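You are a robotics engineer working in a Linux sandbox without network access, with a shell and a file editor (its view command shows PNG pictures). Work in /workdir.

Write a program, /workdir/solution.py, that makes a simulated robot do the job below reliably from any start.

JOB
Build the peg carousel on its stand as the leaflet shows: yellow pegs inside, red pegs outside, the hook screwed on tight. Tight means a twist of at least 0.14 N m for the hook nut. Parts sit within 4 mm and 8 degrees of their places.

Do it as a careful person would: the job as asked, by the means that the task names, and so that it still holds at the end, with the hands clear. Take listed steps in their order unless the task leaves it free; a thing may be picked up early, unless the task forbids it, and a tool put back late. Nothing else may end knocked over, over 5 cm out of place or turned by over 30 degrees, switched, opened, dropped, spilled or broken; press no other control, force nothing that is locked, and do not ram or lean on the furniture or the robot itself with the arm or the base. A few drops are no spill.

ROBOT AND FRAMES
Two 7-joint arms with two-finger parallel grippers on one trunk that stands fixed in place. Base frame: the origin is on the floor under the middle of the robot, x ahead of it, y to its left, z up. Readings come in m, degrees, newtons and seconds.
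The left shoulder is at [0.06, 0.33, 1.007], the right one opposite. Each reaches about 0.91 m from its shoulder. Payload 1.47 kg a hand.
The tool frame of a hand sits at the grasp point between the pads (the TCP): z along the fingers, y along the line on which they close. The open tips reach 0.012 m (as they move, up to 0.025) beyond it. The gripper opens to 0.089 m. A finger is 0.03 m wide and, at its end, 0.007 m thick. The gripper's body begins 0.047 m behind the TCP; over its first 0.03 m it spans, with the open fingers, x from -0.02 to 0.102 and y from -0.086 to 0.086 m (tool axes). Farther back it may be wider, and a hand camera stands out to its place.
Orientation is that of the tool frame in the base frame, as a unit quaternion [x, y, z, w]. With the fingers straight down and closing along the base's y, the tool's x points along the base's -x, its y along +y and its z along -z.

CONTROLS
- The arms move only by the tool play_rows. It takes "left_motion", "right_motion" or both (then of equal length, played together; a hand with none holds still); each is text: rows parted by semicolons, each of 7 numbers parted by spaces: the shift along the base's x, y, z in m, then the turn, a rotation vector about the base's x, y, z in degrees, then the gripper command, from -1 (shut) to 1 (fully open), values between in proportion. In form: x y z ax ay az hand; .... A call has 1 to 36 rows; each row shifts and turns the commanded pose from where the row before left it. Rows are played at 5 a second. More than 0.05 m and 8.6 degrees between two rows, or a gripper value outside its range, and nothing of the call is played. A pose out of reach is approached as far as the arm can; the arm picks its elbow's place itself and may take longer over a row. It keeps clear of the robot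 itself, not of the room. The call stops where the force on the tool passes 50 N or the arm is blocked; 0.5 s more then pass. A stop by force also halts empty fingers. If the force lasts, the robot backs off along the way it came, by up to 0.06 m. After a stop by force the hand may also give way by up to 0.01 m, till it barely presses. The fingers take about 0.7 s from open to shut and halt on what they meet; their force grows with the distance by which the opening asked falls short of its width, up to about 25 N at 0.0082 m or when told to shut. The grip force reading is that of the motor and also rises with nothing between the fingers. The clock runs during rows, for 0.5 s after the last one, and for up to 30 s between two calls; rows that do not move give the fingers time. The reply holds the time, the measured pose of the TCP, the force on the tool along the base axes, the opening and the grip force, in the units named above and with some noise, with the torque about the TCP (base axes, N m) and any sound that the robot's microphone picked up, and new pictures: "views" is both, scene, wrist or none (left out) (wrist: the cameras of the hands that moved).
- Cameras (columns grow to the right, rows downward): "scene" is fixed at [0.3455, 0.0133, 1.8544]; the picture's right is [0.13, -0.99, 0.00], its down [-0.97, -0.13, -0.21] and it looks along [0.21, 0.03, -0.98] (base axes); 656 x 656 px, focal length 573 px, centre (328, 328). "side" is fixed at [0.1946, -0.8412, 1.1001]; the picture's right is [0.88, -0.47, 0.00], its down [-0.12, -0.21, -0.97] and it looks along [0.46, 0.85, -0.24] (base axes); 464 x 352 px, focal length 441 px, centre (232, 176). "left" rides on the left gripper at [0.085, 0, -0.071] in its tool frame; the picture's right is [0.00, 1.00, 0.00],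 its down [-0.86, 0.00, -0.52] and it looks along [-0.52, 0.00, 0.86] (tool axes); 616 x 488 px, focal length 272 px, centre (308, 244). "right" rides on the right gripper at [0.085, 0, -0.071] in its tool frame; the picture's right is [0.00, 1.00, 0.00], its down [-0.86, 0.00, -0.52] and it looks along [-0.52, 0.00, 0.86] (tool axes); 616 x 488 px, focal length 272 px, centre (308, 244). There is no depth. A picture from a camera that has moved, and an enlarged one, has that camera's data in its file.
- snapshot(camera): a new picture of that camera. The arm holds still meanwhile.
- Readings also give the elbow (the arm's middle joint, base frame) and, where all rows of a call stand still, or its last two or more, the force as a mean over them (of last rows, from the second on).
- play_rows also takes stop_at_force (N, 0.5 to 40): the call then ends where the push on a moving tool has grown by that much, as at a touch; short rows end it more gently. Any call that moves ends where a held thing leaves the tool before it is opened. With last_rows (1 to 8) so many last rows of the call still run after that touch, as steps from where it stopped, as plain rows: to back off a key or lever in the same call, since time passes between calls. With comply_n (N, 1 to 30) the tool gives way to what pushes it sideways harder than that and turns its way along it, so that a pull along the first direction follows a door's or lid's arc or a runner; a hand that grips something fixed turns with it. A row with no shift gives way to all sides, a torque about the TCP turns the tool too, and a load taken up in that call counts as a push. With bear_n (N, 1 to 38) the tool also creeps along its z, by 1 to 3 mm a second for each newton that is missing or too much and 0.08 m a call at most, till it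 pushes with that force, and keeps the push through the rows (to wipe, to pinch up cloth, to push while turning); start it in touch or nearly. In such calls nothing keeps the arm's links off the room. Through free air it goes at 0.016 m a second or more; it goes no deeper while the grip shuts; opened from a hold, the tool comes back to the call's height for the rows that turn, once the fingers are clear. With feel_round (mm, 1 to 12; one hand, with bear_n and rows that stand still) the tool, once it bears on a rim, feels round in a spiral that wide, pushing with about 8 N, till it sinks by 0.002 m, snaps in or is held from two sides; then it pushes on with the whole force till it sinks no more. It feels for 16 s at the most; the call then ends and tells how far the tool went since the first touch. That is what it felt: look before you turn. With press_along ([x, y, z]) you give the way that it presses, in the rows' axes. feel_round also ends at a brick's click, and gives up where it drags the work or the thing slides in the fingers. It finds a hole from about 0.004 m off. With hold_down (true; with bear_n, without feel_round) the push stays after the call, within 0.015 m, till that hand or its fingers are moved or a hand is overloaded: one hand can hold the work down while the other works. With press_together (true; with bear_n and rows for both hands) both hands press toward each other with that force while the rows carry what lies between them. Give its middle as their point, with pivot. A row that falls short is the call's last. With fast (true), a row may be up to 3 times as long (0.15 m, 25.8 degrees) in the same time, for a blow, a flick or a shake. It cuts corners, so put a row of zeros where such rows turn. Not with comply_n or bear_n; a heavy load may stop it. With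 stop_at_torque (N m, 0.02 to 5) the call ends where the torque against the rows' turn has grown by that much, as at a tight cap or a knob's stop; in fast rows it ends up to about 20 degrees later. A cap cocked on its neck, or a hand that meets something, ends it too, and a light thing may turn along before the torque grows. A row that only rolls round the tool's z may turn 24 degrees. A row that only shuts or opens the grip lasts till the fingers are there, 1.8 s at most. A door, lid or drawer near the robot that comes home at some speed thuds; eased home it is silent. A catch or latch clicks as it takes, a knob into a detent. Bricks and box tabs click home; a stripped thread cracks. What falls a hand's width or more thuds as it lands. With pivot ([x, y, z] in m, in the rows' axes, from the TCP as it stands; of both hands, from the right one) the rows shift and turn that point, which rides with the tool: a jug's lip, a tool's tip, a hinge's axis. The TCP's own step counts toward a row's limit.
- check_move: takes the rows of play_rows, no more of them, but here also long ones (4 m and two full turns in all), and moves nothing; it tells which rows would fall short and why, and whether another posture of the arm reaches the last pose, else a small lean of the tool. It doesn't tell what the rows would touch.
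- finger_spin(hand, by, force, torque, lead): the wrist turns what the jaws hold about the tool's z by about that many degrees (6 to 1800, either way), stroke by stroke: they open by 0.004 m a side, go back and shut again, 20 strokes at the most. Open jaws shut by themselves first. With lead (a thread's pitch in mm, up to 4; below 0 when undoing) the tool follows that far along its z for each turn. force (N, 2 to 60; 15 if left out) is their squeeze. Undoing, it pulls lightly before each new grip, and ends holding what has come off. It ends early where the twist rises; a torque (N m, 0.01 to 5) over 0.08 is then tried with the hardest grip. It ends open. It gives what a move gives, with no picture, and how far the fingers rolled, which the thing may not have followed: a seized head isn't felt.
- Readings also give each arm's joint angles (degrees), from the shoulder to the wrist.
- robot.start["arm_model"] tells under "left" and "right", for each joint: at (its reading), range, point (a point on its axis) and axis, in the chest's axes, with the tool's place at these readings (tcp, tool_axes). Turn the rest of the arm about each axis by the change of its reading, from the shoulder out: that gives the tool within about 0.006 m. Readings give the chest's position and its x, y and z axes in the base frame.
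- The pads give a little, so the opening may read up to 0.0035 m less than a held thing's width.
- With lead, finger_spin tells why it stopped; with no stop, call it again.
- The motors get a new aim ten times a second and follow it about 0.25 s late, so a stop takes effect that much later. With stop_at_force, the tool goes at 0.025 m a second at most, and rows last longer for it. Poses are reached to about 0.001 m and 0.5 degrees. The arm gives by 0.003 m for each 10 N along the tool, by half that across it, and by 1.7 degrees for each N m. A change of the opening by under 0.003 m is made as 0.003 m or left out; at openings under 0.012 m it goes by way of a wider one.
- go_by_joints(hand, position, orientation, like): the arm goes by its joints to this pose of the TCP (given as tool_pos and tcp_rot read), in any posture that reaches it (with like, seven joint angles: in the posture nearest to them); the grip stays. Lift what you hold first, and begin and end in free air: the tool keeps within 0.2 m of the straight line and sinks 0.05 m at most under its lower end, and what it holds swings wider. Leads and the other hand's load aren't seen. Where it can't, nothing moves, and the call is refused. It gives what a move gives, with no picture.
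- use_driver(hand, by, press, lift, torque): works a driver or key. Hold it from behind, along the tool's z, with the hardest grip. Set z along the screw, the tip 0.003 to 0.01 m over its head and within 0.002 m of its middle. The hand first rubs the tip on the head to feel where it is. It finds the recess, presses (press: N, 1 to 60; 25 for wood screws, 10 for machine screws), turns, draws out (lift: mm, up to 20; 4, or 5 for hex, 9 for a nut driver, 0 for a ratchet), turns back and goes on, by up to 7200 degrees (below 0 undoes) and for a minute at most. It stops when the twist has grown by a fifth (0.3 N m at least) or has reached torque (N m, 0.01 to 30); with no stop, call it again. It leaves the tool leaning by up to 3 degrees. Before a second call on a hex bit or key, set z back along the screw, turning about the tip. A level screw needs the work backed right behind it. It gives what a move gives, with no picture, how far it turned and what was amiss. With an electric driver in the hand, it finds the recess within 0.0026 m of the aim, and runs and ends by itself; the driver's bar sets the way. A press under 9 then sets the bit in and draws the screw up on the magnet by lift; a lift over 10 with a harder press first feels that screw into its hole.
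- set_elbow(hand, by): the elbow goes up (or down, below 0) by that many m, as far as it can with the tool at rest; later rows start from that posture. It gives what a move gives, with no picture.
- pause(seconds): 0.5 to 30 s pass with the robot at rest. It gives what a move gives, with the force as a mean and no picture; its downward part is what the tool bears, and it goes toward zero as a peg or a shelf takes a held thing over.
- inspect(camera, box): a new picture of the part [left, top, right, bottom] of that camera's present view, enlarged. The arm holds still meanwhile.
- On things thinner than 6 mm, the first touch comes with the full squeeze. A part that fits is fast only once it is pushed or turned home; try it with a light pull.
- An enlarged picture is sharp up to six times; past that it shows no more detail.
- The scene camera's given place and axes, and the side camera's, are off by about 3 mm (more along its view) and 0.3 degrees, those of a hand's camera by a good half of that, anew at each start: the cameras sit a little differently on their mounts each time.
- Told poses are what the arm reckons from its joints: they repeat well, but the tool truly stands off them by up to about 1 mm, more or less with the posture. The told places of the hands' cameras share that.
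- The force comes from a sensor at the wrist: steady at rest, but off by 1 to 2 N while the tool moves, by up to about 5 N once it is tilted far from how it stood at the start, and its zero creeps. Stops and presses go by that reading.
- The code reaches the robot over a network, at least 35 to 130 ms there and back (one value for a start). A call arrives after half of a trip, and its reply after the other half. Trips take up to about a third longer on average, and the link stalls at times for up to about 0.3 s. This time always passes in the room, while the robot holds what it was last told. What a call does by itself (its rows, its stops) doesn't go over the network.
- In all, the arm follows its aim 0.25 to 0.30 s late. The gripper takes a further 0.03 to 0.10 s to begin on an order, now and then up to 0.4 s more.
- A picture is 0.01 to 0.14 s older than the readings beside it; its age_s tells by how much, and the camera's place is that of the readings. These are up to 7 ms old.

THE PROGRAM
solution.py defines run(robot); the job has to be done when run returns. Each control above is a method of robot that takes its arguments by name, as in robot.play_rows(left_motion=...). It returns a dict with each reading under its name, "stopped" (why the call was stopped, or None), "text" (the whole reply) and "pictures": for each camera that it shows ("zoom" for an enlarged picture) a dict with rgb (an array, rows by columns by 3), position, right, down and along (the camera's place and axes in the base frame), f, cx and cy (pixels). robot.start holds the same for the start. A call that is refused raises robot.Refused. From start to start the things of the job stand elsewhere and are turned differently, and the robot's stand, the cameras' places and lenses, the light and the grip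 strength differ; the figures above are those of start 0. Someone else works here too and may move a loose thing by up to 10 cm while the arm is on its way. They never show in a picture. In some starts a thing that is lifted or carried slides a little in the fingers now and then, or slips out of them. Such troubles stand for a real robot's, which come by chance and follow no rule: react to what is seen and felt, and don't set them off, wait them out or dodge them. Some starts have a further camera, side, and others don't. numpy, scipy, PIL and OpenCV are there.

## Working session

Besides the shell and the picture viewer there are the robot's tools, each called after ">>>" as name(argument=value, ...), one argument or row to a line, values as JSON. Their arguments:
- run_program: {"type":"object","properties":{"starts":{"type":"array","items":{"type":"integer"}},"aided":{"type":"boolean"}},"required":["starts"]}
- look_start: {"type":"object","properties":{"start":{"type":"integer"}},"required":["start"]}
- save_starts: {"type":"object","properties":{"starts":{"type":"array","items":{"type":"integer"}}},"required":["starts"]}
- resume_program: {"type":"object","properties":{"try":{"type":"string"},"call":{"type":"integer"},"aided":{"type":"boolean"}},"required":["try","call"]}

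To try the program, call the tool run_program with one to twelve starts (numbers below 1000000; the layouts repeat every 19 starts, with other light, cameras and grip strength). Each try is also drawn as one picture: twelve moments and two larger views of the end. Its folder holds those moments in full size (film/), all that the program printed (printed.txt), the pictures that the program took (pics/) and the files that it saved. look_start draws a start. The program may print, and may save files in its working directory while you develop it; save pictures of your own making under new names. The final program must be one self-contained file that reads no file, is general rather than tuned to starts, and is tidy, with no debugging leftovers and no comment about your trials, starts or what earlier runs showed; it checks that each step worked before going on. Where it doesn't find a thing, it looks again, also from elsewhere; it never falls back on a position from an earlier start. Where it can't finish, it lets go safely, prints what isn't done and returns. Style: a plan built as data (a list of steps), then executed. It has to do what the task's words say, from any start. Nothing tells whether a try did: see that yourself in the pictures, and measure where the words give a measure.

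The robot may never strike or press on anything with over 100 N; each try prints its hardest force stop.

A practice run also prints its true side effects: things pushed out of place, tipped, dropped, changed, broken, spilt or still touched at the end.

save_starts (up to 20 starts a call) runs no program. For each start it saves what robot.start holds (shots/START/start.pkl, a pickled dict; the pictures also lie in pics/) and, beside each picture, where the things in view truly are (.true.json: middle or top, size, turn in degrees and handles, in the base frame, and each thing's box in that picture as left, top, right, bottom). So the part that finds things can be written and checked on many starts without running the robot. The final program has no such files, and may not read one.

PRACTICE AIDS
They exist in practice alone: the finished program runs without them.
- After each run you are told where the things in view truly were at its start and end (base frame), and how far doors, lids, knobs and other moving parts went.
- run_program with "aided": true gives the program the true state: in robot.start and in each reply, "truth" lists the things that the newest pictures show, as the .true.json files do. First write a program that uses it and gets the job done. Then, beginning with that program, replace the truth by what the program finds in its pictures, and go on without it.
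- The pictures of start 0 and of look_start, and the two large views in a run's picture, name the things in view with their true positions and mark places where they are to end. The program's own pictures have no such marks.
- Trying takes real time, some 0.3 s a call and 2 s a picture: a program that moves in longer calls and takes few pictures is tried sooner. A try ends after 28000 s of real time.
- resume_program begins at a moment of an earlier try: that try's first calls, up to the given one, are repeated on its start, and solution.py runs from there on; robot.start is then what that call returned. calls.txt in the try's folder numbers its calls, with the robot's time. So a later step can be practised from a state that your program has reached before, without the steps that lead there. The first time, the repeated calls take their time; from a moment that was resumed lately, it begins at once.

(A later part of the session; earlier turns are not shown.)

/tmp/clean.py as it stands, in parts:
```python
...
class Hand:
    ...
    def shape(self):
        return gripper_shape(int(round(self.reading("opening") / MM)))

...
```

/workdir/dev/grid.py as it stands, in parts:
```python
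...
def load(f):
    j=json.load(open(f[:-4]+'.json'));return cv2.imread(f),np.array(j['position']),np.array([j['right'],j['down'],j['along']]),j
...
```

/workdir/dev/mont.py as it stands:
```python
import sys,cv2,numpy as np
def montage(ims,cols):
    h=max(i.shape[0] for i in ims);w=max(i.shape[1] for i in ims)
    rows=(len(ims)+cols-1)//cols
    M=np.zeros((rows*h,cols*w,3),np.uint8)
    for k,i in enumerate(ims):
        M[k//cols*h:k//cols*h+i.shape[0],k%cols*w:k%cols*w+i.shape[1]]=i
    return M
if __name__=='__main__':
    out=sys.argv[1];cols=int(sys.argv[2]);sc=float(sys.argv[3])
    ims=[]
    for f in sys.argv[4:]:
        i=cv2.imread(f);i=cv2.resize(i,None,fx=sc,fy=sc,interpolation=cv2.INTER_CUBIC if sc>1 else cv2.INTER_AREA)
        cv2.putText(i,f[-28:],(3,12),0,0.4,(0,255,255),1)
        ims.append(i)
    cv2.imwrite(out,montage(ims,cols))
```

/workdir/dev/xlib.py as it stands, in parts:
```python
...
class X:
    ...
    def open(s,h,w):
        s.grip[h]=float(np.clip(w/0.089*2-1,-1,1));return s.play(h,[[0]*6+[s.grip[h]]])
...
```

```bash
cd /workdir && cat src/12_bodies.py src/50_robot.py; cat dev/common.py dev/hook.py dev/build.sh
```

```text
def finger_tip(opening):
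    """How far the fingertips reach beyond the TCP at this opening, both in mm."""
    return np.sqrt(57.7 ** 2 - (opening / 2 - 8) ** 2) - 32.7


@lru_cache(None)
def gripper_shape(opening, whole=True):
    """The gripper in its tool frame at an opening in whole mm; if not whole, only what its camera sees."""
    out = min(50, 86 - opening / 2)
    linkage = [(x, y, z) for x in (-8, 8) for y, z in ((4, -45), (17, -45), (30, -60), (out, -72), (out, -105), (4, -105))]
    finger = [box((-15, 15), (0, 7), (-38, 0)), box((-8, 8), (1, 13), (-45, -12)), box((-14, 14), (0, 17), (-51, -37)),
              np.array(linkage, float)]
    pieces = [(piece + (0, opening / 2, finger_tip(opening))) * (1, side, 1) for piece in finger for side in (1, -1)]
    pieces.append(np.vstack([box((-20, 29), (-50, 50), [-45]), box((-37, 37), (-50, 50), [-150])]))
    if whole:
        pieces += [box((-57, -30), (-18, 18), (-124, -79)), box((72, 112), (-22, 22), (-104, -60)),
                   np.vstack([box((75, 95), (-12, 12), [-85]), box([30], (-12, 12), (-135, -105))]),
                   lathe([(44, -150), (56, -290)], 8)]
    return Shape(pieces, 4.0)


def pads_shape():
    """The ends of the wide open fingers, as the hand's camera sees them."""
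    shape = Shape([box((-14, 16), (44.45 * side, 51 * side), (-26, 10)) for side in (1, -1)], 1.0)
    shape.edges = tuple(column[shape.edges[0][:, 2] > -0.01] for column in shape.edges)
    return shape


def racks_shape(rails=(10.5, 291.5, 29.5, 128.0, 6.1, 25.5), blocks=(-28.0, -268.0, 58.2, 95.3, 13.0, 19.5)):
    """The two rails for the arms and the three blocks for the pegs, from the middle of the mat's top."""
    return Shape([box((x + k * apart - half, x + k * apart + half), (y - long, y + long), (0, high))
                  for (x, y, apart, long, half, high), ks in ((rails, (-1, 1)), (blocks, (-1, 0, 1))) for k in ks], 2.5)


def hub_face(points):
    """Which points, in the hub's frame, are on its top face and not in a slot."""
    angle = (np.arctan2(points[:, 1], points[:, 0]) + np.pi / 6) % (np.pi / 3) - np.pi / 6
    out, beside = np.hypot(points[:, 0], points[:, 1]) / MM * (np.cos(angle), abs(np.sin(angle)))
    return (np.hypot(out, beside) < 34) & ((abs(out - 22) > 6.4) | (beside > 4.9))


ARM, PEG, HOOK, HUB, RACKS, PADS = arm_shape(), peg_shape(), hook_shape(), hub_shape(), racks_shape(), pads_shape()
BERTH = Shape([box((-10, 10), (-8, 8), (0, 19))], 2.0)
HUB_FACE = hub_face, (0.045, 0.045)
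BARE_MAT = lambda points: (MAT.distance(points - UP * MM) < 0) & (RACKS.distance(points + UP * MM) > 0), (0.19, 0.47)
SLOTS = [pose(turn(a), turn(a)[:, 0] * 0.022) for a in range(0, 360, 60)]
STAR = Shape([carry(slot, hull.points) / MM for slot in SLOTS for hull in ARM.hulls], 3.0)
MAT_HALF, MAT_THICK, HUB_HEIGHT = np.array([0.165, 0.440]), 0.009, 0.069
MAT = Shape([box((-165, 165), (-440, 440), (-9, 0))], 3.0)
MAT.cloud = MAT.edges[0]
LEAFLET = Shape([[(x, y, z) for x, z in ((175, -9), (323, 248), (327, -9)) for y in (-212, 212)]], 7.0)
TABLE = box((-207, 375), (-510, 510), [-9]) * MM


# ---------------------------------------------------------------- the robot

FULL_OPENING = 0.089
HOVER = 0.075
ROLL = 135
HAND_CAMERA = pose(np.column_stack([(0, 1, 0), unit([-0.8563, 0, -0.5165]), unit([-0.5165, 0, 0.8563])]), (0.085, 0, -0.071))


def facing(yaw, pitch=0.0):
    """A tool orientation: its camera on the side of this heading, its fingers tipped that way by the pitch."""
    return turn(yaw, -pitch, 180)


class Camera:
    def __init__(self, rig, name, doubt, spread):
        self.rig, self.name, self.mount = rig, name, Mount(np.eye(4), doubt, spread)
        self.first = rig.robot.start["pictures"][name]

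    def whole(self):
        """The camera's present field of view, without a new picture."""
        view = View(dict(self.first, rgb=np.zeros((8, 8, 3))), self.mount, self.rig.blockers(self.name))
        view.size = 2 * view.centre
        if self.name in HANDS:
            view.told = self.rig.hands[self.name].tool @ HAND_CAMERA
        return view

    def take(self, middle, zoom):
        size = np.array([self.first["cx"], self.first["cy"]]) * 2
        extent = size / np.clip(zoom, 1, 6)
        corner = np.clip(middle - extent / 2, 0, size - extent)
        reply = self.rig.call("inspect", camera=self.name, box=[int(round(v)) for v in (*corner, *(corner + extent))])
        return View(reply["pictures"]["zoom"], self.mount, self.rig.blockers(self.name))

    def look(self, points, margin=0.012, tiles=1):
        """New enlarged pictures that together cover the points: up to so many tiles each way."""
        view = self.whole()
        pixels, depth = view.project(points)
        inside = view.shows(points)
        if not inside.any():
            return []
        pad = margin * view.f / depth[inside].min()
        low, high = np.maximum(pixels[inside].min(0) - pad, 0), np.minimum(pixels[inside].max(0) + pad, view.size)
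        zoom = tiles / ((high - low) / view.size).max()
        extent = view.size / min(zoom, 6)
        counts = np.ceil((high - low) / extent - 1e-6).astype(int)
        middles = [low + (high - low) * (np.array(cell) + 0.5) / counts for cell in np.ndindex(*counts)]
        return [self.take(middle, zoom) for middle in middles if (abs(pixels[inside] - middle) < extent / 2).all(1).any()]


class Hand:
    """One arm with its gripper and camera; load is the part that it holds, at pose grip in the tool frame."""

    def __init__(self, rig, name):
        start = rig.robot.start
        self.rig, self.name = rig, name
        self.chain = Chain(start["arm_model"][name], pose(np.array(start["chest axes"]).T, start["chest position"]))
        self.camera = Camera(rig, name, 0.7 * MM, stiffness(2 * MM, 0.2))
        self.asked = FULL_OPENING
        self.load, self.grip = None, None

    @property
    def other(self):
        return self.rig.hands[OTHER[self.name]]

    def reading(self, name):
        return np.array(self.rig.readings[f"{self.name}_{name}"])

    @property
    def tool(self):
        return pose(Rotation.from_quat(self.reading("tcp_rot")).as_matrix(), self.reading("tool_pos"))

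    @property
    def shape(self):
        return gripper_shape(int(round(self.reading("opening") / MM)))

    @property
    def present_grip(self):
        return Grip(self.grip, round(self.reading("opening") / MM))

    @property
    def bodies(self):
        return [(self.shape, self.tool), *self.chain.bodies(self.reading("joint angles"))]

    def room(self, clutter, T, most=0.02):
        """The headroom and the spacing that the gripper and its load would have at tool pose T."""
        bodies = [(self.shape, T)] + ([(self.load.kind.shape, T @ self.grip)] if self.load else [])
        return np.min([(min(most, clutter.headroom(*body)), clutter.spacing(*body, most)) for body in bodies], axis=0)

    def rows(self, poses):
        steps = [twist_between(A, B) for A, B in zip([self.tool, *poses], poses)] or [np.zeros(6)]
        return [" ".join(f"{v:.5f}" for v in (*s[:3], *np.degrees(s[3:]), 2 * self.asked / FULL_OPENING - 1)) for s in steps]

    def play(self, poses, opening=None, **options):
        """One row to each pose, with the new opening from half way on; returns why the arm stopped early, if it did."""
        rows = self.rows(poses)[:max(0, min(len(poses) // 2, len(poses) - 5))]
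        self.asked = self.asked if opening is None else np.clip(opening, 0, FULL_OPENING)
        rows += self.rows(poses)[len(rows):]
        for first in range(0, len(rows), 36):
            stopped = self.rig.call("play_rows", **{f"{self.name}_motion": ";".join(rows[first:first + 36])}, **options)["stopped"]
            if self.load:
                self.load.pose = self.tool @ self.grip
                if not self.holds:
                    lost, self.load = self.load, None
                    self.rig.missed.append(lost.middle)
                    raise Setback(f"the {lost.kind.name} slipped out of the fingers")
            if stopped:
                return stopped
        return None

    def move(self, *goals, step=0.02, **options):
        """Goes along straight lines through the goals."""
        path = [self.tool]
        for goal in goals:
            path += sweep(path[-1], goal, step=step)
        return self.play(eased(path), **options)

    def home_in(self, goal):
        """Goes to a pose, and repeats what the friction of the joints has left of the way."""
        self.move(goal)
        for _ in range(3):
            left = np.linalg.norm((self.tool - goal)[:2, 3])
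            if left > 5 * MM:
                raise Setback(f"the {self.name} hand does not get to its place")
            if left > 0.7 * MM:
                self.play([goal])

    @property
    def holds(self):
        """Whether the fingers, told to shut, stand on something."""
        return self.asked == 0 and self.reading("opening") > 2.5 * MM

    def seize(self, part, grip):
        """Shuts the fingers on a part, which they centre and square up."""
        self.play([], 0.0)
        found, width = self.reading("opening") / MM, grip.width
        if not max(width - 4.5, 2.5) < found < width + 2:
            self.play([], (max(width, found) + 8) * MM)
            raise Setback(f"the {part.kind.name} measured {found:.0f} mm in the fingers instead of {width}")
        off = twist_between(np.eye(4), inverse(self.tool) @ part.pose @ inverse(grip.pose))
        self.load, self.grip = part, nudged(np.eye(4), off * (1, 0, 1, 0, 1, 0)) @ grip.pose

    def release(self, opening):
        self.load = None
        self.play([], opening * MM)

    def reaches(self, poses, margin=3):
        return np.isfinite(self.chain.solve(np.array(poses), margin)[1])

    def inward(self, T):
        return units((self.chain.shoulder - T[:3, 3]) * (1, 1, 0))

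    def drawn_in(self, T):
        """The pose, brought as much nearer to the shoulder as is needed to reach it."""
        poses = [shifted(T, self.inward(T) * d) for d in np.arange(0, 0.1, 0.005)]
        return poses[self.reaches(poses, 4).argmax()]

    def withdraw(self, back, far=HOVER):
        """Moves along back; the later part may slant inward to stay within reach."""
        self.move(*(self.drawn_in(shifted(self.tool, back * far * k / 3)) for k in (1, 2, 3)), step=0.012)

    def can_follow(self, path):
        joints, awkward = self.chain.solve(np.array(path), margin=3)
        rolls = np.r_[self.reading("joint angles")[6], joints[:, 6]]
        return np.isfinite(awkward[2:]).all() and abs(np.diff(rolls)).max() < 90

    def route(self, goal, clutter, margin=0.015):
        """The lowest way to the goal, up, across and down, that the arm can follow with room to spare."""
        start = self.tool
        ends = [(T[:3, 3], self.room(clutter, T, margin)) for T in (start, goal)]

        def clear(T):
            wanted = [np.minimum(room, 0.7 * room) - MM + 0.1 * np.linalg.norm(T[:3, 3] - end) for end, room in ends]
            return (self.room(clutter, T, margin) >= np.minimum(margin, np.minimum(*wanted))).all()

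        def aloft(T, height, back):
            return shifted(T, UP * max(0, height - T[2, 3]) + back * self.inward(T))

        lowest = min(start[2, 3], goal[2, 3])
        for back, rise in itertools.product((0, 0.04, 0.1, -0.06), np.arange(0, 0.25, 0.03)):
            up, down = aloft(start, lowest + rise, back), aloft(goal, lowest + rise, back)
            for turns in (0, 1, -1):
                legs = ((start, up, 0), (up, down, turns), (down, goal, 0))
                path = [start] + [T for A, B, n in legs if A is up or not np.allclose(A, B) for T in sweep(A, B, n)]
                if self.can_follow(path):
                    if all(map(clear, path[1:])):
                        return path
                    break
        return None

    def travel(self, goal, clutter, opening=None):
        path = self.route(goal, clutter)
        if path is None:
            raise Setback(f"the {self.name} arm has no free way")
        stopped = self.play(eased(path) + [goal], opening)
        if stopped:
            raise Setback(f"the {self.name} arm was stopped on its way: {stopped}")

    def swing(self, goal):
        """Goes by the joints into the posture that suits the goal best; tells whether it could."""
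        joints = self.chain.solve(goal[None], margin=3)[0][0]
        try:
            self.rig.call("go_by_joints", hand=self.name, position=goal[:3, 3].tolist(), like=joints.tolist(),
                          orientation=Rotation.from_matrix(goal[:3, :3]).as_quat().tolist())
        except self.rig.robot.Refused:
            return False
        return True

    @property
    def rest(self):
        return pose(facing(0), self.chain.shoulder * (1, 1.55, 1) + (0.27, 0, 0))

    def vantage(self, target, way, distance, clutter):
        """A tool pose from which the camera sees the target, as nearly as may be from the given way."""
        tools = []
        for yaw, pitch in itertools.product(range(0, 360, 15), range(-30, 51, 10)):
            camera = pose(facing(yaw, pitch)) @ HAND_CAMERA
            sight = camera[:3, :3] @ unit([0, -0.1, 1])
            tools.append((pose(facing(yaw, pitch), target - distance * sight - camera[:3, 3]), -sight @ way))
        tools, match = map(np.array, zip(*tools))
        joints, awkward = self.chain.solve(tools)
        cost = 4 * np.arccos(match.clip(-1, 1)) + awkward + abs(joints[:, 6] - self.reading("joint angles")[6]) / 400
        for k in np.argsort(cost)[:np.isfinite(cost).sum()]:
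            if self.room(clutter, tools[k]).min() >= 0.015:
                return tools[k]
        return None


class Rig:
    """The robot with its latest readings, and the places where parts have gone missing."""

    def __init__(self, robot):
        self.robot, self.readings, self.missed = robot, dict(robot.start), []
        self.hands = {name: Hand(self, name) for name in HANDS}
        self.scene = Camera(self, "scene", 1.5 * MM, stiffness((3 * MM, 3 * MM, 6 * MM), 0.3))

    def call(self, control, **arguments):
        reply = getattr(self.robot, control)(**arguments)
        self.readings.update(reply)
        return reply

    def blockers(self, camera):
        """The robot's bodies that may hide things from the named camera."""
        bodies = []
        for name, hand in self.hands.items():
            if name == camera:
                mirrored = 2 * bool(hand.load)  # the pads reflect what they hold, which blurs its edges there
                bodies.append((gripper_shape(int(round(hand.reading("opening") / MM)) - mirrored, False), hand.tool))
            else:
                bodies += hand.bodies
        return bodies
import sys,glob,json,pickle,os,time
for _f in sorted(glob.glob('/workdir/src/*.py')): exec(compile(open(_f).read(),_f,'exec'))
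sys.path.insert(0,'/workdir/dev')
from mont import montage
np.set_printoptions(precision=4,suppress=True,linewidth=170)
def picture(f):
    j=json.load(open(f[:-4]+'.json'));j['rgb']=cv2.imread(f)[...,::-1].copy();return j
def draw(view,items,sc=1,im=None):
    im=cv2.resize(view.rgb[...,::-1].astype('u1'),None,fx=sc,fy=sc,interpolation=cv2.INTER_CUBIC) if im is None else im
    for shape,T,*rest in items:
        w,n,o=visible_edges(shape,T,view,rest[0] if rest else (),1)
        for p,k in zip(view.project(w)[0],o): cv2.circle(im,tuple(((p*sc-.5)*16).astype(int)),12,(0,255,0) if k else (255,0,255),-1,cv2.LINE_AA,4)
    return im
def ypr(T): return np.round(Rotation.from_matrix(T[:3,:3]).as_euler('ZYX',degrees=True),2)
def readlog(d):
    L=[];f=open(d+'/log.pk','rb')
    while True:
        try: L.append(pickle.load(f))
        except EOFError: return L
class Fake:
    class Refused(Exception): pass
    def __init__(s,start): s.start=start
def decode(p): return dict(p,rgb=cv2.imdecode(p['rgb'],1))
def load_views(d,lo=0,hi=10**9):
    L=readlog(d);rig=Rig(Fake(L[0][3]));V=[]
    for n,name,k,rep,t in L[1:]:
        if n>hi: break
        rig.readings.update(rep)
        if name=='inspect' and n>=lo:
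            cam=rig.scene if k['camera']=='scene' else rig.hands[k['camera']].camera
            v=View(decode(rep['pictures']['zoom']),cam.mount,rig.blockers(cam.name));v.cam=cam.name;v.n=n;v.zoom=v.f/cam.first['f'];V.append(v)
    return rig,V
_h=open('/workdir/dev/hook.py').read()
exec(_h[_h.index('def tw('):_h.index('def save(')]+_h[_h.index('def restore('):_h.index('def _wrap(')])
def job_at(run,n):
    d=glob.glob('/workdir/runs/'+run+'*')[0];L=readlog(d);j=Job(Fake(L[0][3]))
    for m,name,k,rep,t in L[1:]:
        if m<=n: j.rig.readings.update(rep)
    c=max(int(os.path.basename(f)[:-3]) for f in glob.glob(d+'/ck/*') if int(os.path.basename(f)[:-3])<=n)
    restore(j,pickle.load(open(d+'/ck/%d.pk'%c,'rb')));return j
class Replay:
    """returns the logged replies in order, whatever is asked"""
    class Refused(Exception): pass
    def __init__(s,run,first=1):
        s.L=readlog(glob.glob('/workdir/runs/'+run)[0]);s.start=s.L[0][3];s.k=first
    def __getattr__(s,name):
        def f(**k):
            while s.L[s.k][1]!=name and name in('inspect',) or name=='inspect' and s.L[s.k][2]['camera']!=k['camera']: s.k+=1
            if s.L[s.k][1]!=name: return {'stopped':None}
            rep=dict(s.L[s.k][3]);s.k+=1
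            if 'pictures' in rep: rep['pictures']={c:decode(p) for c,p in rep['pictures'].items()}
            return rep
        return f
def log(*a): pass
def shot(*a): pass
_FITS=[]
def mm(T): return (twist_between(np.eye(4),T)*[1e3,1e3,1e3,57.3,57.3,57.3]).round(2)


# ======== dev only
import pickle as _pk, time as _tm, sys as _sys, os as _os, json as _js, traceback as _tb
np.set_printoptions(precision=4,suppress=True,linewidth=170)
_LOG=None
def log(*a):
    global _LOG
    if _LOG is None: _LOG=open('diag.txt','w')
    print('[%d %.0f]'%(REC.n,REC.t),*a,file=_LOG,flush=True)
class _Rec:
    def __init__(s,r,start,n):
        s.r=r;s.start=start;s.Refused=r.Refused;s.f=open('log.pk','wb');s.n=n;s.t=0;s.t0=_tm.time();s.w('start',{},start)
    def w(s,name,k,rep):
        rep={a:b for a,b in rep.items() if a!='truth'};s.t=rep.get('t',s.t)
        if name!='start' and 'pictures' in rep: rep['pictures']={c:dict(p,rgb=cv2.imencode('.jpg',p['rgb'],[1,97,cv2.IMWRITE_JPEG_SAMPLING_FACTOR,cv2.IMWRITE_JPEG_SAMPLING_FACTOR_444])[1]) for c,p in rep['pictures'].items()}
        _pk.dump((s.n,name,k,rep,_tm.time()-s.t0),s.f);s.f.flush();s.n+=1
    def __getattr__(s,name):
        def f(**k):
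            try: rep=getattr(s.r,name)(**k)
            except s.Refused as e: log('REFUSED',name,e);raise
            s.w(name,k,rep)
            if rep.get('stopped'): log('   stop:',str(rep['stopped'])[:150])
            snd=[l for l in rep.get('text','').split('\n') if 'sound' in l.lower() or 'heard' in l.lower()]
            if snd: log('   sound:',snd)
            return rep
        return f
def ypr(T): return np.round(Rotation.from_matrix(T[:3,:3]).as_euler('ZYX',degrees=True),1)
def tw(A,B): return (np.r_[(inverse(A)@B)[:3,3]*1e3,np.degrees(Rotation.from_matrix(A[:3,:3].T@B[:3,:3]).as_rotvec())]).round(1)
def show(h): return '%s %s ax%s f%d p%d op%d lean%.0f c%.1f%s'%(h.hand.name[0],np.round(h.grip.family[0]).astype(int).tolist(),np.argmax(np.abs(h.grip.family[1])),h.grip.family[2],h.grip.family[3],h.opening-h.grip.width,lean(-(h.station.pose@inverse(h.grip.pose))[:3,2]),h.cost,' far%d'%(h.far*1e3)*(h.far>HOVER)+' slide%s'%(h.slide[:2]*1e3).round()*bool(h.slide.any()))
def _cams(j): return [j.rig.scene]+[h.camera for h in j.hands]
def _pt(p): return p and (p.kind.name,p.pose,p.score)
def save(j,tag):
    if not j.hub.part: return
    _os.makedirs('ck',exist_ok=True)
    _pk.dump(dict(hubpart=j.hub.part.pose,hub=j.bench.hub,mat=j.bench.mat,mounts=[(c.mount.offset,c.mount.grey) for c in _cams(j)],loose=[_pt(p) for p in j.loose],seats=[_pt(s.part) for s in j.seats],home=[s.home for s in j.seats],
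        hands=[(h.asked,_pt(h.load),h.grip) for h in j.hands],missed=j.missed,tag=tag,extra={k:v for k,v in vars(j).items() if isinstance(v,(int,float,bool))}),open('ck/%d.pk'%(REC.n-1),'wb'));log('CK',REC.n-1,tag)
def restore(j,c):
    K={k.name:k for k in KINDS};P=lambda t:t and Part(K[t[0]],*t[1:])
    j.bench=Bench(c['hub'],c['mat']);j.hub.part=Part(HUBS,c.get('hubpart',c['hub']@pose(turn(-4))));j.loose=[P(t) for t in c['loose']];j.missed[:]=c['missed'];vars(j).update(c['extra'])
    for s,t,h in zip(j.seats,c['seats'],c.get('home') or map(bool,c['seats'])): s.part,s.home=P(t),h
    for cam,(o,g) in zip(_cams(j),c['mounts']): cam.mount.offset,cam.mount.grey=o,g
    for h,(a,p,g) in zip(j.hands,c['hands']): h.asked,h.load,h.grip=a,P(p),g
def _wrap(cls,name,before=None,after=None):
    f=getattr(cls,name,None)
    if f is None: return
    def g(s,*a,**k):
        x=before(s,*a) if before else None
        try: r=f(s,*a,**k)
        except Setback as e:
            if not hasattr(e,'seen'): e.seen=1;log('SETBACK in',name,':',e)
            raise
        if after: after(s,x,r,*a)
        return r
    setattr(cls,name,g)
_fit=fit;_FITS=[];_NF=[0]
def fit(*a,**k):
    f=_fit(*a,**k);_FITS[:]=_FITS[-3:]+[(a[0],f,a[4] if len(a)>4 else k.get('others',()))];return f
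def shot(tag,n=1):
    _os.makedirs('fits',exist_ok=True);items=_FITS[-n:]
    for v in dict.fromkeys(s.view for _,f,_ in items for s in f.sightings):
        im=v.rgb[...,::-1].astype('u1').copy()
        for shape,f,others in items:
            for s in f.sightings:
                if s.view is v:
                    w,nn,o=visible_edges(shape,s.pose,v,others,1)
                    for p,k in zip(v.project(w)[0],o): cv2.circle(im,tuple(((p-.5)*16).astype(int)),12,(0,255,0) if k else (255,0,255),-1,cv2.LINE_AA,4)
        cv2.putText(im,'%d %s '%(REC.n-1,tag)+' '.join('%.2f'%f.score for _,f,_ in items),(5,18),0,.6,(255,255,255),2)
        _NF[0]+=1;cv2.imwrite('fits/%04d_%s_%d.jpg'%(REC.n-1,tag,_NF[0]),im);break
def _refit(s,x,r,part,views,*a):
    if len(views)<3: log('   refit',part.kind.name,'%.2f'%part.score,_FITS[-1][1].expected,tw(x,_FITS[-1][1].pose));shot('refit')
def _instrument():
    _wrap(Job,'find_bench',None,lambda s,x,r:(log('bench',s.bench.hub[:3,3],ypr(s.bench.hub),(s.bench.mat-s.bench.hub)[:3,3]),save(s,'bench')))
    _wrap(Job,'survey',None,lambda s,x,r,*a:(log('survey',*[k.name+str(sorted(round(p.score*100) for p in s.loose if p.kind is k)) for k in KINDS]),save(s,'survey')))
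    _wrap(Job,'look_around',lambda s,p:log('   look around',p.round(3)))
    _wrap(Job,'plan',lambda s,*a:_tm.time(),lambda s,x,r,*a:log('plan',r and (r.pick.station.target.kind.name,r.pick.station.pose[:3,3].round(3),ypr(r.pick.station.pose).round(),show(r.pick),'->',round(heading((r.place.station.pose-s.bench.hub)[:3,3])),show(r.place),[round(q.cost,1) for q in r.passes]),'%.1fs'%(_tm.time()-x)))
    _wrap(Job,'park',lambda s,p,*a:log('park',p.kind.name,p.pose[:3,3].round(3)),lambda s,x,r,*a:save(s,'parked %s'%r))
    _wrap(Job,'refit',lambda s,p,*a:p.pose,_refit)
    _wrap(Job,'close_in',None,lambda s,x,r,h,*a:log('   seized %.1f'%(h.reading('opening')*1e3),h.reading('contact_force'),h.reading('grasp_force')))
    _wrap(Job,'pick');_wrap(Job,'recognise');_wrap(Job,'go');_wrap(Job,'set_down')
    _wrap(Job,'hand_over',lambda s,*a:log('  pass'),lambda s,x,r,*a:save(s,'passed'))
    _wrap(Job,'measure_load',lambda s,h,*a:h.grip,lambda s,x,r,h,*a:(log('   in hand %.2f'%h.load.score,(twist_between(x,h.grip)*[1e3,1e3,1e3,57,57,57]).round(1)),shot('hand')))
    _wrap(Job,'line_up',lambda s,h,seat,twin,*a:seat.pose@twin,lambda s,x,r,h,*a:(log('   lined up %.2f'%_FITS[-1][1].score,tw(x,r),'left',tw(r,h.load.pose)),shot('line',2)))
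    _wrap(Job,'lower',lambda s,h,*a:h.reading('contact_force'),lambda s,x,r,h,*a:log('   lowered, left %.1f'%(r*1e3),(h.reading('contact_force')-x).round(1),h.reading('torque')))
    _wrap(Job,'set_in',None,lambda s,x,r,*a:save(s,'set in'))
    _wrap(Job,'put_away',lambda s,*a:log('put away'));_wrap(Job,'free',lambda s,*a:log('free'));_wrap(Job,'fill');_wrap(Job,'settle',None,lambda s,x,r,*a:AIDED and log('   TRUE',truth(s)));_wrap(Job,'hang',None,lambda s,x,r,*a:AIDED and log('   TRUE',r,truth(s)))
    for n in ('tighten','level','look_over'): _wrap(Job,n,lambda s,*a,n=n:log(n),lambda s,x,r,*a,n=n:save(s,n))
def truth(j):
    t=j.rig.call('snapshot',camera='scene').get('truth') or []
    if sum('arm' in x['name'] and x['centre'][2]>.8 for x in t)<3: return None
    hub=j.bench.hub[:3,3];P=np.array([x['centre'] for x in t if 'arm' in x['name'] and x['centre'][2]>.785])
    c=np.linalg.lstsq(np.c_[P[:,:2]-hub[:2],np.ones(len(P))],P[:,2],rcond=None)[0]
    out=[]
    for x in t:
        if 'peg' in x['name'] and x['centre'][2]>.79:
            p=np.array(x['centre']);out.append(round(float(p[2]+.0195-.016-np.r_[p[:2]-hub[:2],1]@c)*1e3,1))
    return 'tilt %.1f z %.1f n%d'%(np.degrees(np.hypot(*c[:2])),(c[2]-.815)*1e3,len(P)),'gap',out
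_run=run;_NAMES={f:n for c in (Site,Job) for n,f in vars(c).items() if callable(f)}
def run(robot):
    global REC,AIDED
    AIDED='truth' in robot.start
    _instrument();PLAN[:]=[(a,getattr(Job,_NAMES[f]),*b) for a,f,*b in PLAN];start,n=robot.start,0
    if _os.path.exists('/workdir/dev/resume.json'):
        d,n=_js.load(open('/workdir/dev/resume.json'));first=_pk.load(open('/workdir/runs/%s/log.pk'%d,'rb'))[3]
        start={**first,**{k:v for k,v in robot.start.items() if k!='pictures'}};c=_pk.load(open('/workdir/runs/%s/ck/%d.pk'%(d,n),'rb'));init=Job.__init__
        def again(s,r): init(s,r);restore(s,c)
        Job.__init__=again
    REC=_Rec(robot,start,n)
    try: _run(REC)
    except Exception: log(_tb.format_exc());raise
    finally: print('real %.0f s, cpu %.0f s, calls %d'%(_tm.time()-REC.t0,_tm.process_time(),REC.n))
#!/bin/bash
# build.sh [experiment files...]  -> solution.py with the dev hook;  RESUME="run n" to start from a checkpoint
cd /workdir && rm -f dev/resume.json
[ -n "$RESUME" ] && python -c "import json;d,n='$RESUME'.split();json.dump([d,int(n)],open('dev/resume.json','w'))"
cat src/*.py "$@" dev/hook.py > solution.py && python -c "import ast;ast.parse(open('solution.py').read())"
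```

```bash
cd /workdir && ls runs/051_start165 && cat runs/051_start165/printed.txt && ls runs/051_start165/pics | tail -30 && ls runs | tail -40; cat dev/t39.py
```

```text
calls.txt
film
film.png
pics
printed.txt
solution.py
Setback: the yellow peg slipped out of the fingers.
Setback: no yellow peg is within reach.
Setback: no yellow peg is within reach.
Setback: no yellow peg is within reach.
Setback: no yellow peg is within reach.
Setback: no yellow peg is within reach.
Setback: no yellow peg is within reach.
Setback: no yellow peg is within reach.
Setback: no yellow peg is within reach.
Not done: press the yellow pegs into the inner holes; press the red pegs into the outer holes; look the carousel over and straighten its arms.
588_zoom.json
588_zoom.png
589_zoom.json
589_zoom.png
590_zoom.json
590_zoom.png
591_zoom.json
591_zoom.png
592_zoom.json
592_zoom.png
593_zoom.json
593_zoom.png
595_zoom.json
595_zoom.png
597_zoom.json
597_zoom.png
599_zoom.json
599_zoom.png
600_zoom.json
600_zoom.png
601_zoom.json
601_zoom.png
602_zoom.json
602_zoom.png
603_zoom.json
603_zoom.png
604_zoom.json
604_zoom.png
605_zoom.json
605_zoom.png
046_start134
046_start135
046_start136
046_start137
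046_start138
046_start139
046_start140
047_start141
047_start142
047_start143
047_start144
047_start145
047_start146
047_start147
047_start148
048_start148
049_start149
049_start150
049_start151
049_start152
049_start153
049_start154
049_start155
049_start156
050_start157
050_start158
050_start159
050_start160
050_start161
050_start162
050_start168
050_start174
051_start163
051_start164
051_start165
051_start166
051_start167
051_start169
051_start170
051_start171
exec(open('/workdir/dev/common.py').read())
log=shot=lambda *a:0
cases='043_start124:521 045_start124:550 045_start130:630 046_start133:466 046_start138:528 046_start139:512 047_start141:701 047_start142:464 047_start143:479 049_start149:695 049_start152:459 049_start154:455'
for c in cases.split():
    run,n=c.split(':');j=job_at(run,int(n))
    group=next(g for g,s in j.groups.items() if not all(x.part for x in s));seats=[s for s in j.groups[group] if not s.part]
    t=time.time();r=j.plan(j.balancing(group)) or j.plan(seats);h=r.pick
    others=[p for p in j.loose if p is not h.station.target and p.kind.shape is PEG and p.pose[2,2]>.95]
    room=min([gripper_shape(h.opening).distance(within(h.tool,carry(p.pose,PEG.cloud))).min() for p in others],default=1)
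    print(c,h.station.pose[:3,3].round(3),show(h),'->',show(r.place),len(r.passes),'room %.1f'%(room*1e3),'%.1fs'%(time.time()-t),flush=True)
```

```bash
cd /workdir && python - <<'E'
import cv2,glob,json,numpy as np
fs=[f'runs/051_start165/pics/{n}_zoom.png' for n in range(600,606)]
ims=[cv2.imread(f) for f in fs]
ims=[cv2.resize(i,(500,500)) for i in ims]
cv2.imwrite('dev/m1.png',np.vstack([np.hstack(ims[:3]),np.hstack(ims[3:])]))
E
cat src/10_shapes.py | sed -n 95,160p
```

```text
def ball(radius, step):
    return radius * np.array([turn(a, b)[:, 0] for a in range(0, 360, step) for b in range(-90, 91, step)])


def prism(outline, zs):
    return np.array([(x, y, z) for x, y in outline for z in zs], float)


def lathe(profile, sides=32):
    return np.vstack([prism(circle(radius, sides)[:-1], [z]) for radius, z in profile])


def arm_shape(bar=6.0, high=12.0, back=7.0, inner=54.0, outer=100.0, hole=(7.9, 5.8), frame=(11.5, 9.5),
              tenon=(6.0, 4.5, 20.0), lead=(1.5, 1.5, 3.0)):
    """Origin where the tenon meets the bar; x along the bar, z up."""
    pieces = [box((-back, inner - hole[0]), (-bar, bar), (0, high)),
              box((inner + hole[0], outer - hole[0]), (-bar, bar), (0, high)),
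              np.vstack([box((-tenon[0], tenon[0]), (-tenon[1], tenon[1]), (lead[2] - tenon[2], 1)),
                         box((lead[0] - tenon[0], tenon[0] - lead[0]), (lead[1] - tenon[1], tenon[1] - lead[1]), [-tenon[2]])])]
    corner = np.array(frame) - 2 + circle(2, 2, 0, 90)
    rim = np.vstack([corner * sign for sign in itertools.product((1, -1), repeat=2)])
    for middle, axis, sign in itertools.product((inner, outer), (0, 1), (1, -1)):
        wall = rim.copy()
        wall[:, axis] = sign * np.maximum(rim[:, axis], hole[axis])
        pieces.append(prism(wall + (middle, 0), (0, high)))
    return Shape(pieces)


def peg_shape(head=(10.0, 8.0, 11.0), radius=2.0, half=4.5, top=7.35, waist=(5.0, 30.0), toe=(5.0, 44.0),
              tip=(3.4, 50.0)):
    """Origin under the head's middle; x along the head's long side, z up."""
    core = box((radius - head[0], head[0] - radius), (radius - head[1], head[1] - radius), (radius, head[2] - radius))
    sections = [box((-w, w), (-half, half), [-z]) for w, z in ((top, -1), waist, toe, tip)]
    return Shape([(core[:, None] + ball(radius, 30)).reshape(-1, 3), np.vstack(sections[:2]), np.vstack(sections[1:])], 1.5)


def hook_shape(disc=(27.0, 12.0), boss=(11.0, 22.0), wire=4.0, stem=35.0, ring=(0.0, 57.0, 19.0), span=(-60.0, 190.5), bevel=1.2):
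    """Origin under the disc's middle; z along the stem, x toward the ring's closed side."""
    arc = circle(ring[2], 12, *span) + ring[:2]
    path = np.vstack([(0, boss[1] - 1), (0, stem), arc])
    steps = np.diff(path, axis=0)
    steps /= np.linalg.norm(steps, axis=1, keepdims=True)
    ways = np.vstack([steps[:1], steps[1:] + steps[:-1], steps[-1:]])
    hoops = [[(x - u * way[1], v, z + u * way[0]) for u, v in circle(wire, 12)[:-1]]
             for (x, z), way in zip(path, map(unit, ways))]
    return Shape([lathe([(disc[0] - bevel, 0), (disc[0], bevel), (disc[0], disc[1] - bevel), (disc[0] - bevel, disc[1])]),
                  lathe([(boss[0], disc[1] - 1), (boss[0], boss[1] - 1), (boss[0] - 1, boss[1])], 16),
                  *[a + b for a, b in zip(hoops, hoops[1:])]], 2.0)


def hub_shape(radius=34.0, at=22.0, slot=(6.4, 4.9), boss=(8.0, 12.0), stud=(4.0, 23.0), deep=69.0):
    """Origin in the middle of the top face; x toward a slot. Its edges are the rims of that face."""
    shape = Shape([lathe([(radius, -35), (radius, 0)], 48), lathe([(boss[0], -1), boss], 16),
                   lathe([(stud[0], 0), stud], 12), lathe([(26, -deep), (26, -30)], 16),
                   lathe([(44, -deep), (44, 9 - deep)], 24)])
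    samples = [(radius * turn(a)[:, 0], turn(a)[:, 1], UP, turn(a)[:, 0]) for a in range(0, 360, 3)]
    for place, side, share in itertools.product(range(0, 360, 60), range(4), np.linspace(-0.75, 0.75, 6)):
        out, along = turn(place + 90 * side).T[:2]
        point = at * turn(place)[:, 0] + slot[side % 2] * out + share * slot[1 - side % 2] * along
        samples.append((point, along, UP, -out))
    point, *directions = np.array(samples).transpose(1, 0, 2)
    shape.edges = (point * MM, *directions)
    return shape
```

View /workdir/dev/m1.png

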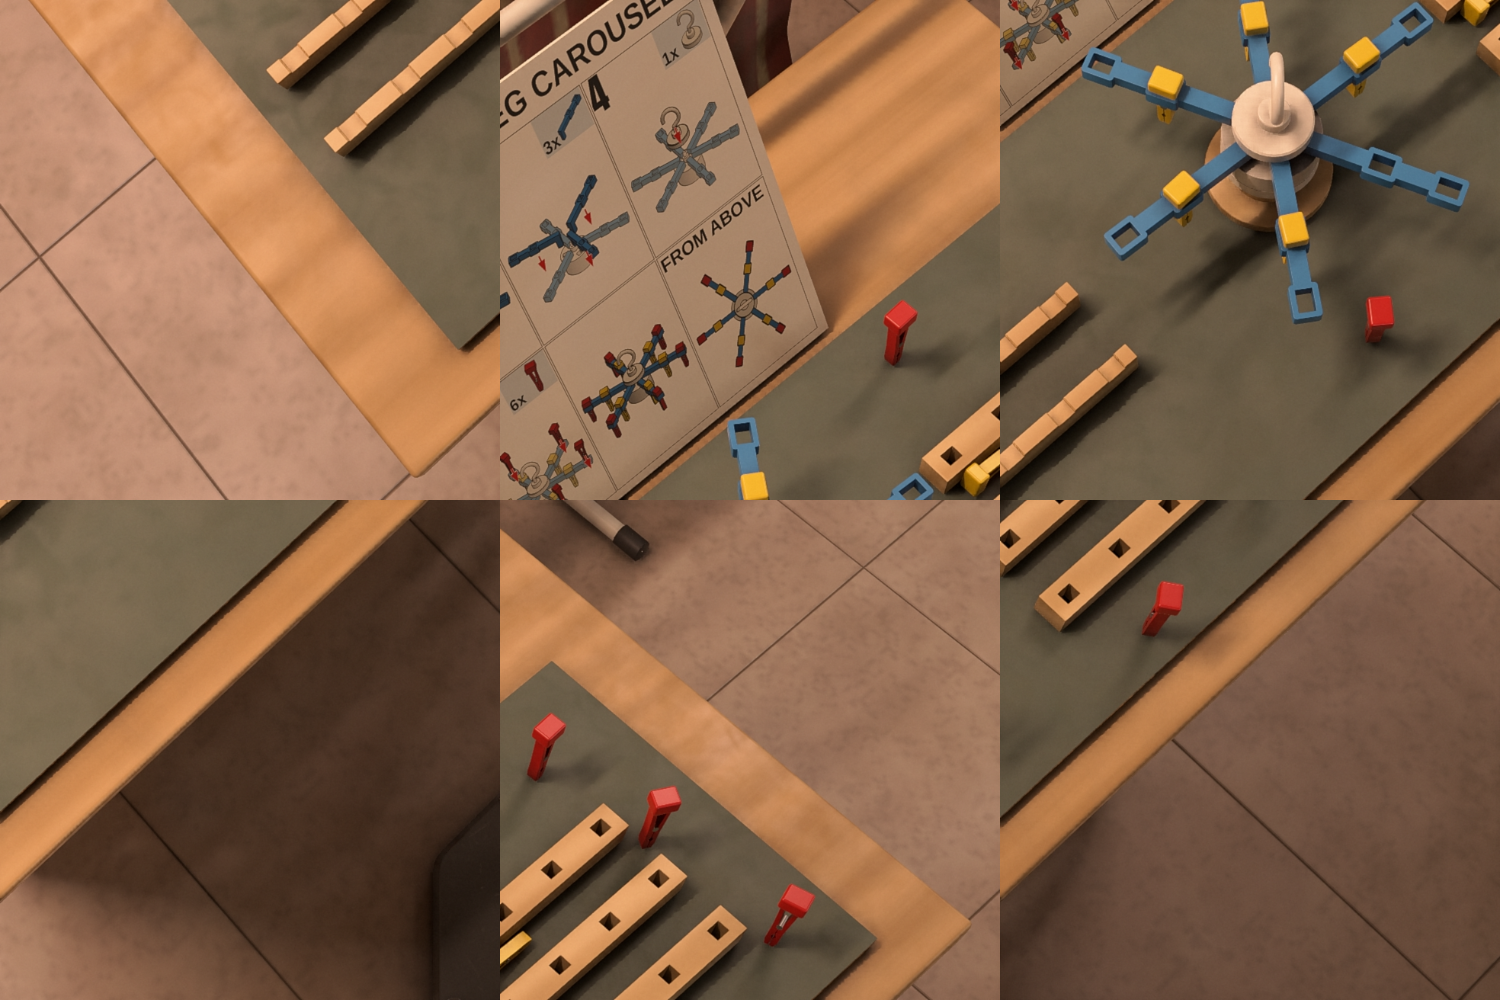

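```bash
cd /workdir && cat > dev/t41.py <<'E'
exec(open('/workdir/dev/common.py').read())
P=np.array([0.668,-0.278,0.757])
out=[]
for f in sorted(glob.glob('/workdir/runs/051_start165/pics/*_zoom.png'),key=lambda f:int(os.path.basename(f).split('_')[0]))[-150:]:
    j=json.load(open(f[:-4]+'.json'))
    d=P-np.array(j['position']);z=d@np.array(j['along'])
    if z<=0: continue
    u=j['cx']+j['f']*(d@np.array(j['right']))/z;v=j['cy']+j['f']*(d@np.array(j['down']))/z
    im=cv2.imread(f);h,w=im.shape[:2];r=j['f']*0.06/z
    if r*.6<u<w-r*.6 and r*.6<v<h-r*.6: out.append((r,f,u,v))
out.sort(reverse=True)
ims=[]
for r,f,u,v in out[:6]:
    im=cv2.imread(f);M=np.array([[250/r,0,250-u*250/r],[0,250/r,250-v*250/r]]);ims.append(cv2.warpAffine(im,M,(500,500),flags=cv2.INTER_CUBIC));print(f,r)
cv2.imwrite('/workdir/dev/m1.png',np.vstack([np.hstack(ims[:3]),np.hstack(ims[3:])]))
E
python dev/t41.py; tail -60 runs/051_start165/calls.txt | cut -c1-150 | head -20
```

```text
/workdir/runs/051_start165/pics/345_zoom.png 84.02345108520315
/workdir/runs/051_start165/pics/347_zoom.png 82.30829891284193
/workdir/runs/051_start165/pics/349_zoom.png 77.57830129266681
/workdir/runs/051_start165/pics/377_zoom.png 67.91202038203672
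/workdir/runs/051_start165/pics/379_zoom.png 66.00792182466452
/workdir/runs/051_start165/pics/381_zoom.png 62.391985812343286
496 974.8 s play_rows
497 974.9 s inspect
498 978.2 s play_rows
499 978.3 s inspect
500 986.4 s play_rows
501 986.5 s inspect
502 986.6 s inspect
503 986.7 s inspect
504 986.8 s inspect
505 986.9 s inspect
506 987.0 s inspect
507 987.0 s inspect
508 1006.4 s play_rows
509 1006.5 s inspect
510 1009.7 s play_rows
511 1009.8 s inspect
512 1017.8 s play_rows
513 1017.9 s inspect
514 1018.0 s inspect
515 1018.1 s inspect
```

View /workdir/dev/m1.png

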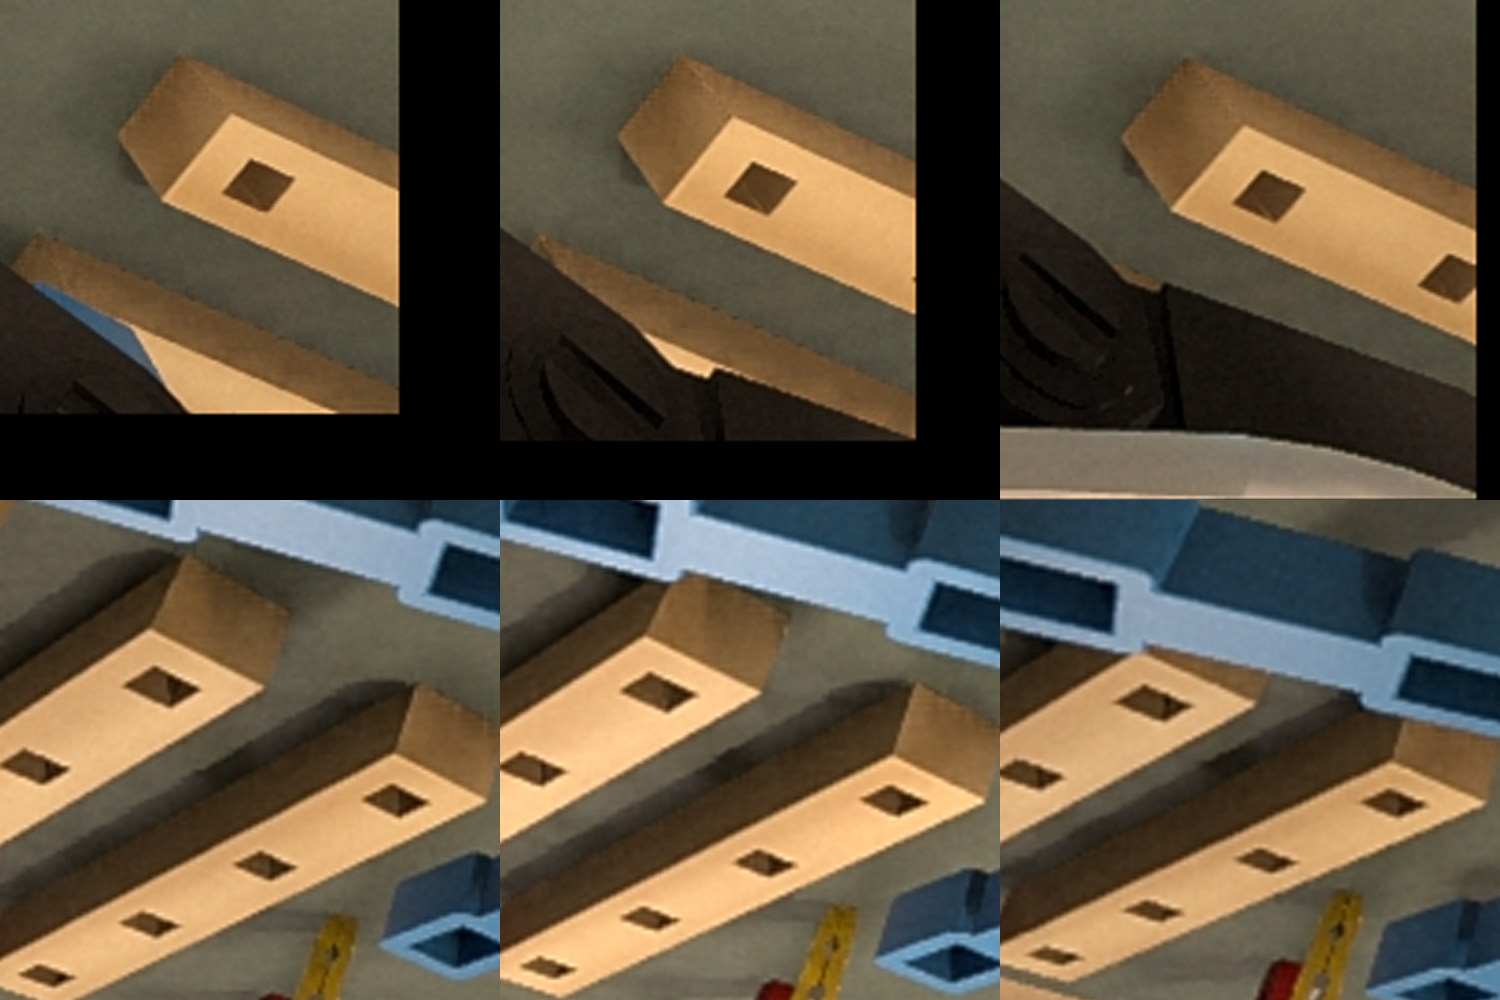

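```bash
cd /workdir && sed -i 's/\[-150:\]/[-190:]/; s/out.sort(reverse=True)/out=[o for o in out if int(os.path.basename(o[1]).split("_")[0])>430];out.sort(reverse=True);print([(os.path.basename(o[1]),round(o[0])) for o in out])/' dev/t41.py && python dev/t41.py; grep -n . runs/051_start165/calls.txt | sed -n '330,470p' | awk '{printf "%s:%s ", $2, substr($4,1,4)}'; cat runs/051_start165/pics/605_zoom.json
```

```text
[('501_zoom.png', 56), ('503_zoom.png', 54), ('505_zoom.png', 50)]
/workdir/runs/051_start165/pics/501_zoom.png 55.678685614942744
/workdir/runs/051_start165/pics/503_zoom.png 53.672758262856306
/workdir/runs/051_start165/pics/505_zoom.png 49.92846086198415
637.7:play 638.7:play 640.7:play 644.0:play 644.0:insp 645.4:play 646.6:play 646.6:insp 648.4:play 648.5:insp 651.4:play 651.5:insp 652.5:play 654.5:play 654.6:insp 659.9:play 664.3:play 668.5:play 669.3:play 670.1:play 674.5:play 674.6:insp 680.8:play 687.6:play 687.7:insp 689.1:play 691.3:play 692.3:play 694.3:play 697.0:play 700.6:play 706.9:play 706.9:insp 710.2:play 710.2:insp 718.2:play 718.3:insp 718.4:insp 718.5:insp 718.6:insp 718.7:insp 718.8:insp 718.9:insp 723.6:play 723.6:insp 723.7:insp 723.8:insp 723.9:insp 728.0:play 728.1:insp 728.1:insp 728.2:insp 728.3:insp 730.8:play 730.9:insp 731.0:insp 731.0:insp 731.1:insp 742.4:play 742.5:insp 743.9:play 746.1:play 747.1:play 749.1:play 753.8:play 753.9:insp 755.1:play 756.3:play 757.1:play 757.2:insp 759.0:play 759.1:insp 762.1:play 762.2:insp 763.3:play 765.3:play 765.4:insp 768.9:play 773.1:play 777.4:play 778.2:play 779.0:play 783.4:play 783.5:insp 789.3:play 792.4:play 792.4:insp 792.5:insp 794.1:play 796.3:play 797.5:play 799.5:play 803.4:play 803.5:insp 804.7:play 806.1:play 806.1:insp 808.0:play 808.0:insp 811.1:play 811.2:insp 812.2:play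 814.2:play 814.3:insp 818.8:play 823.0:play 827.2:play 828.0:play 828.8:play 833.2:play 833.3:insp 838.8:play 842.7:go_b 844.9:play 845.0:insp 846.5:play 848.6:play 849.6:play 851.6:play 856.5:play 856.6:insp 857.8:play 858.6:play 859.8:play 860.6:play 860.7:insp 862.5:play 862.6:insp 865.4:play 865.5:insp 866.8:play 868.8:play 868.9:insp 871.4:play 875.2:play 879.4:play 880.2:play 881.0:play 885.4:play 885.5:insp 901.9:play {"position": [0.3811, 0.2711, 1.8374], "right": [-0.6772, -0.7358, 0.0], "down": [-0.6999, 0.6442, -0.3085], "along": [0.227, -0.2089, -0.9512], "f": 2174.6, "cx": -393.6, "cy": 384.0, "age_s": 0.067}Traceback (most recent call last):
  File "/workdir/dev/t41.py", line 15, in <module>
    cv2.imwrite('/workdir/dev/m1.png',np.vstack([np.hstack(ims[:3]),np.hstack(ims[3:])]))
                                                                    ~~~~~~~~~^^^^^^^^^
    return _nx.concatenate(arrs, 1, dtype=dtype, casting=casting)
           ~~~~~~~~~~~~~~~^^^^^^^^^^^^^^^^^^^^^^^^^^^^^^^^^^^^^^^
ValueError: need at least one array to concatenate
```

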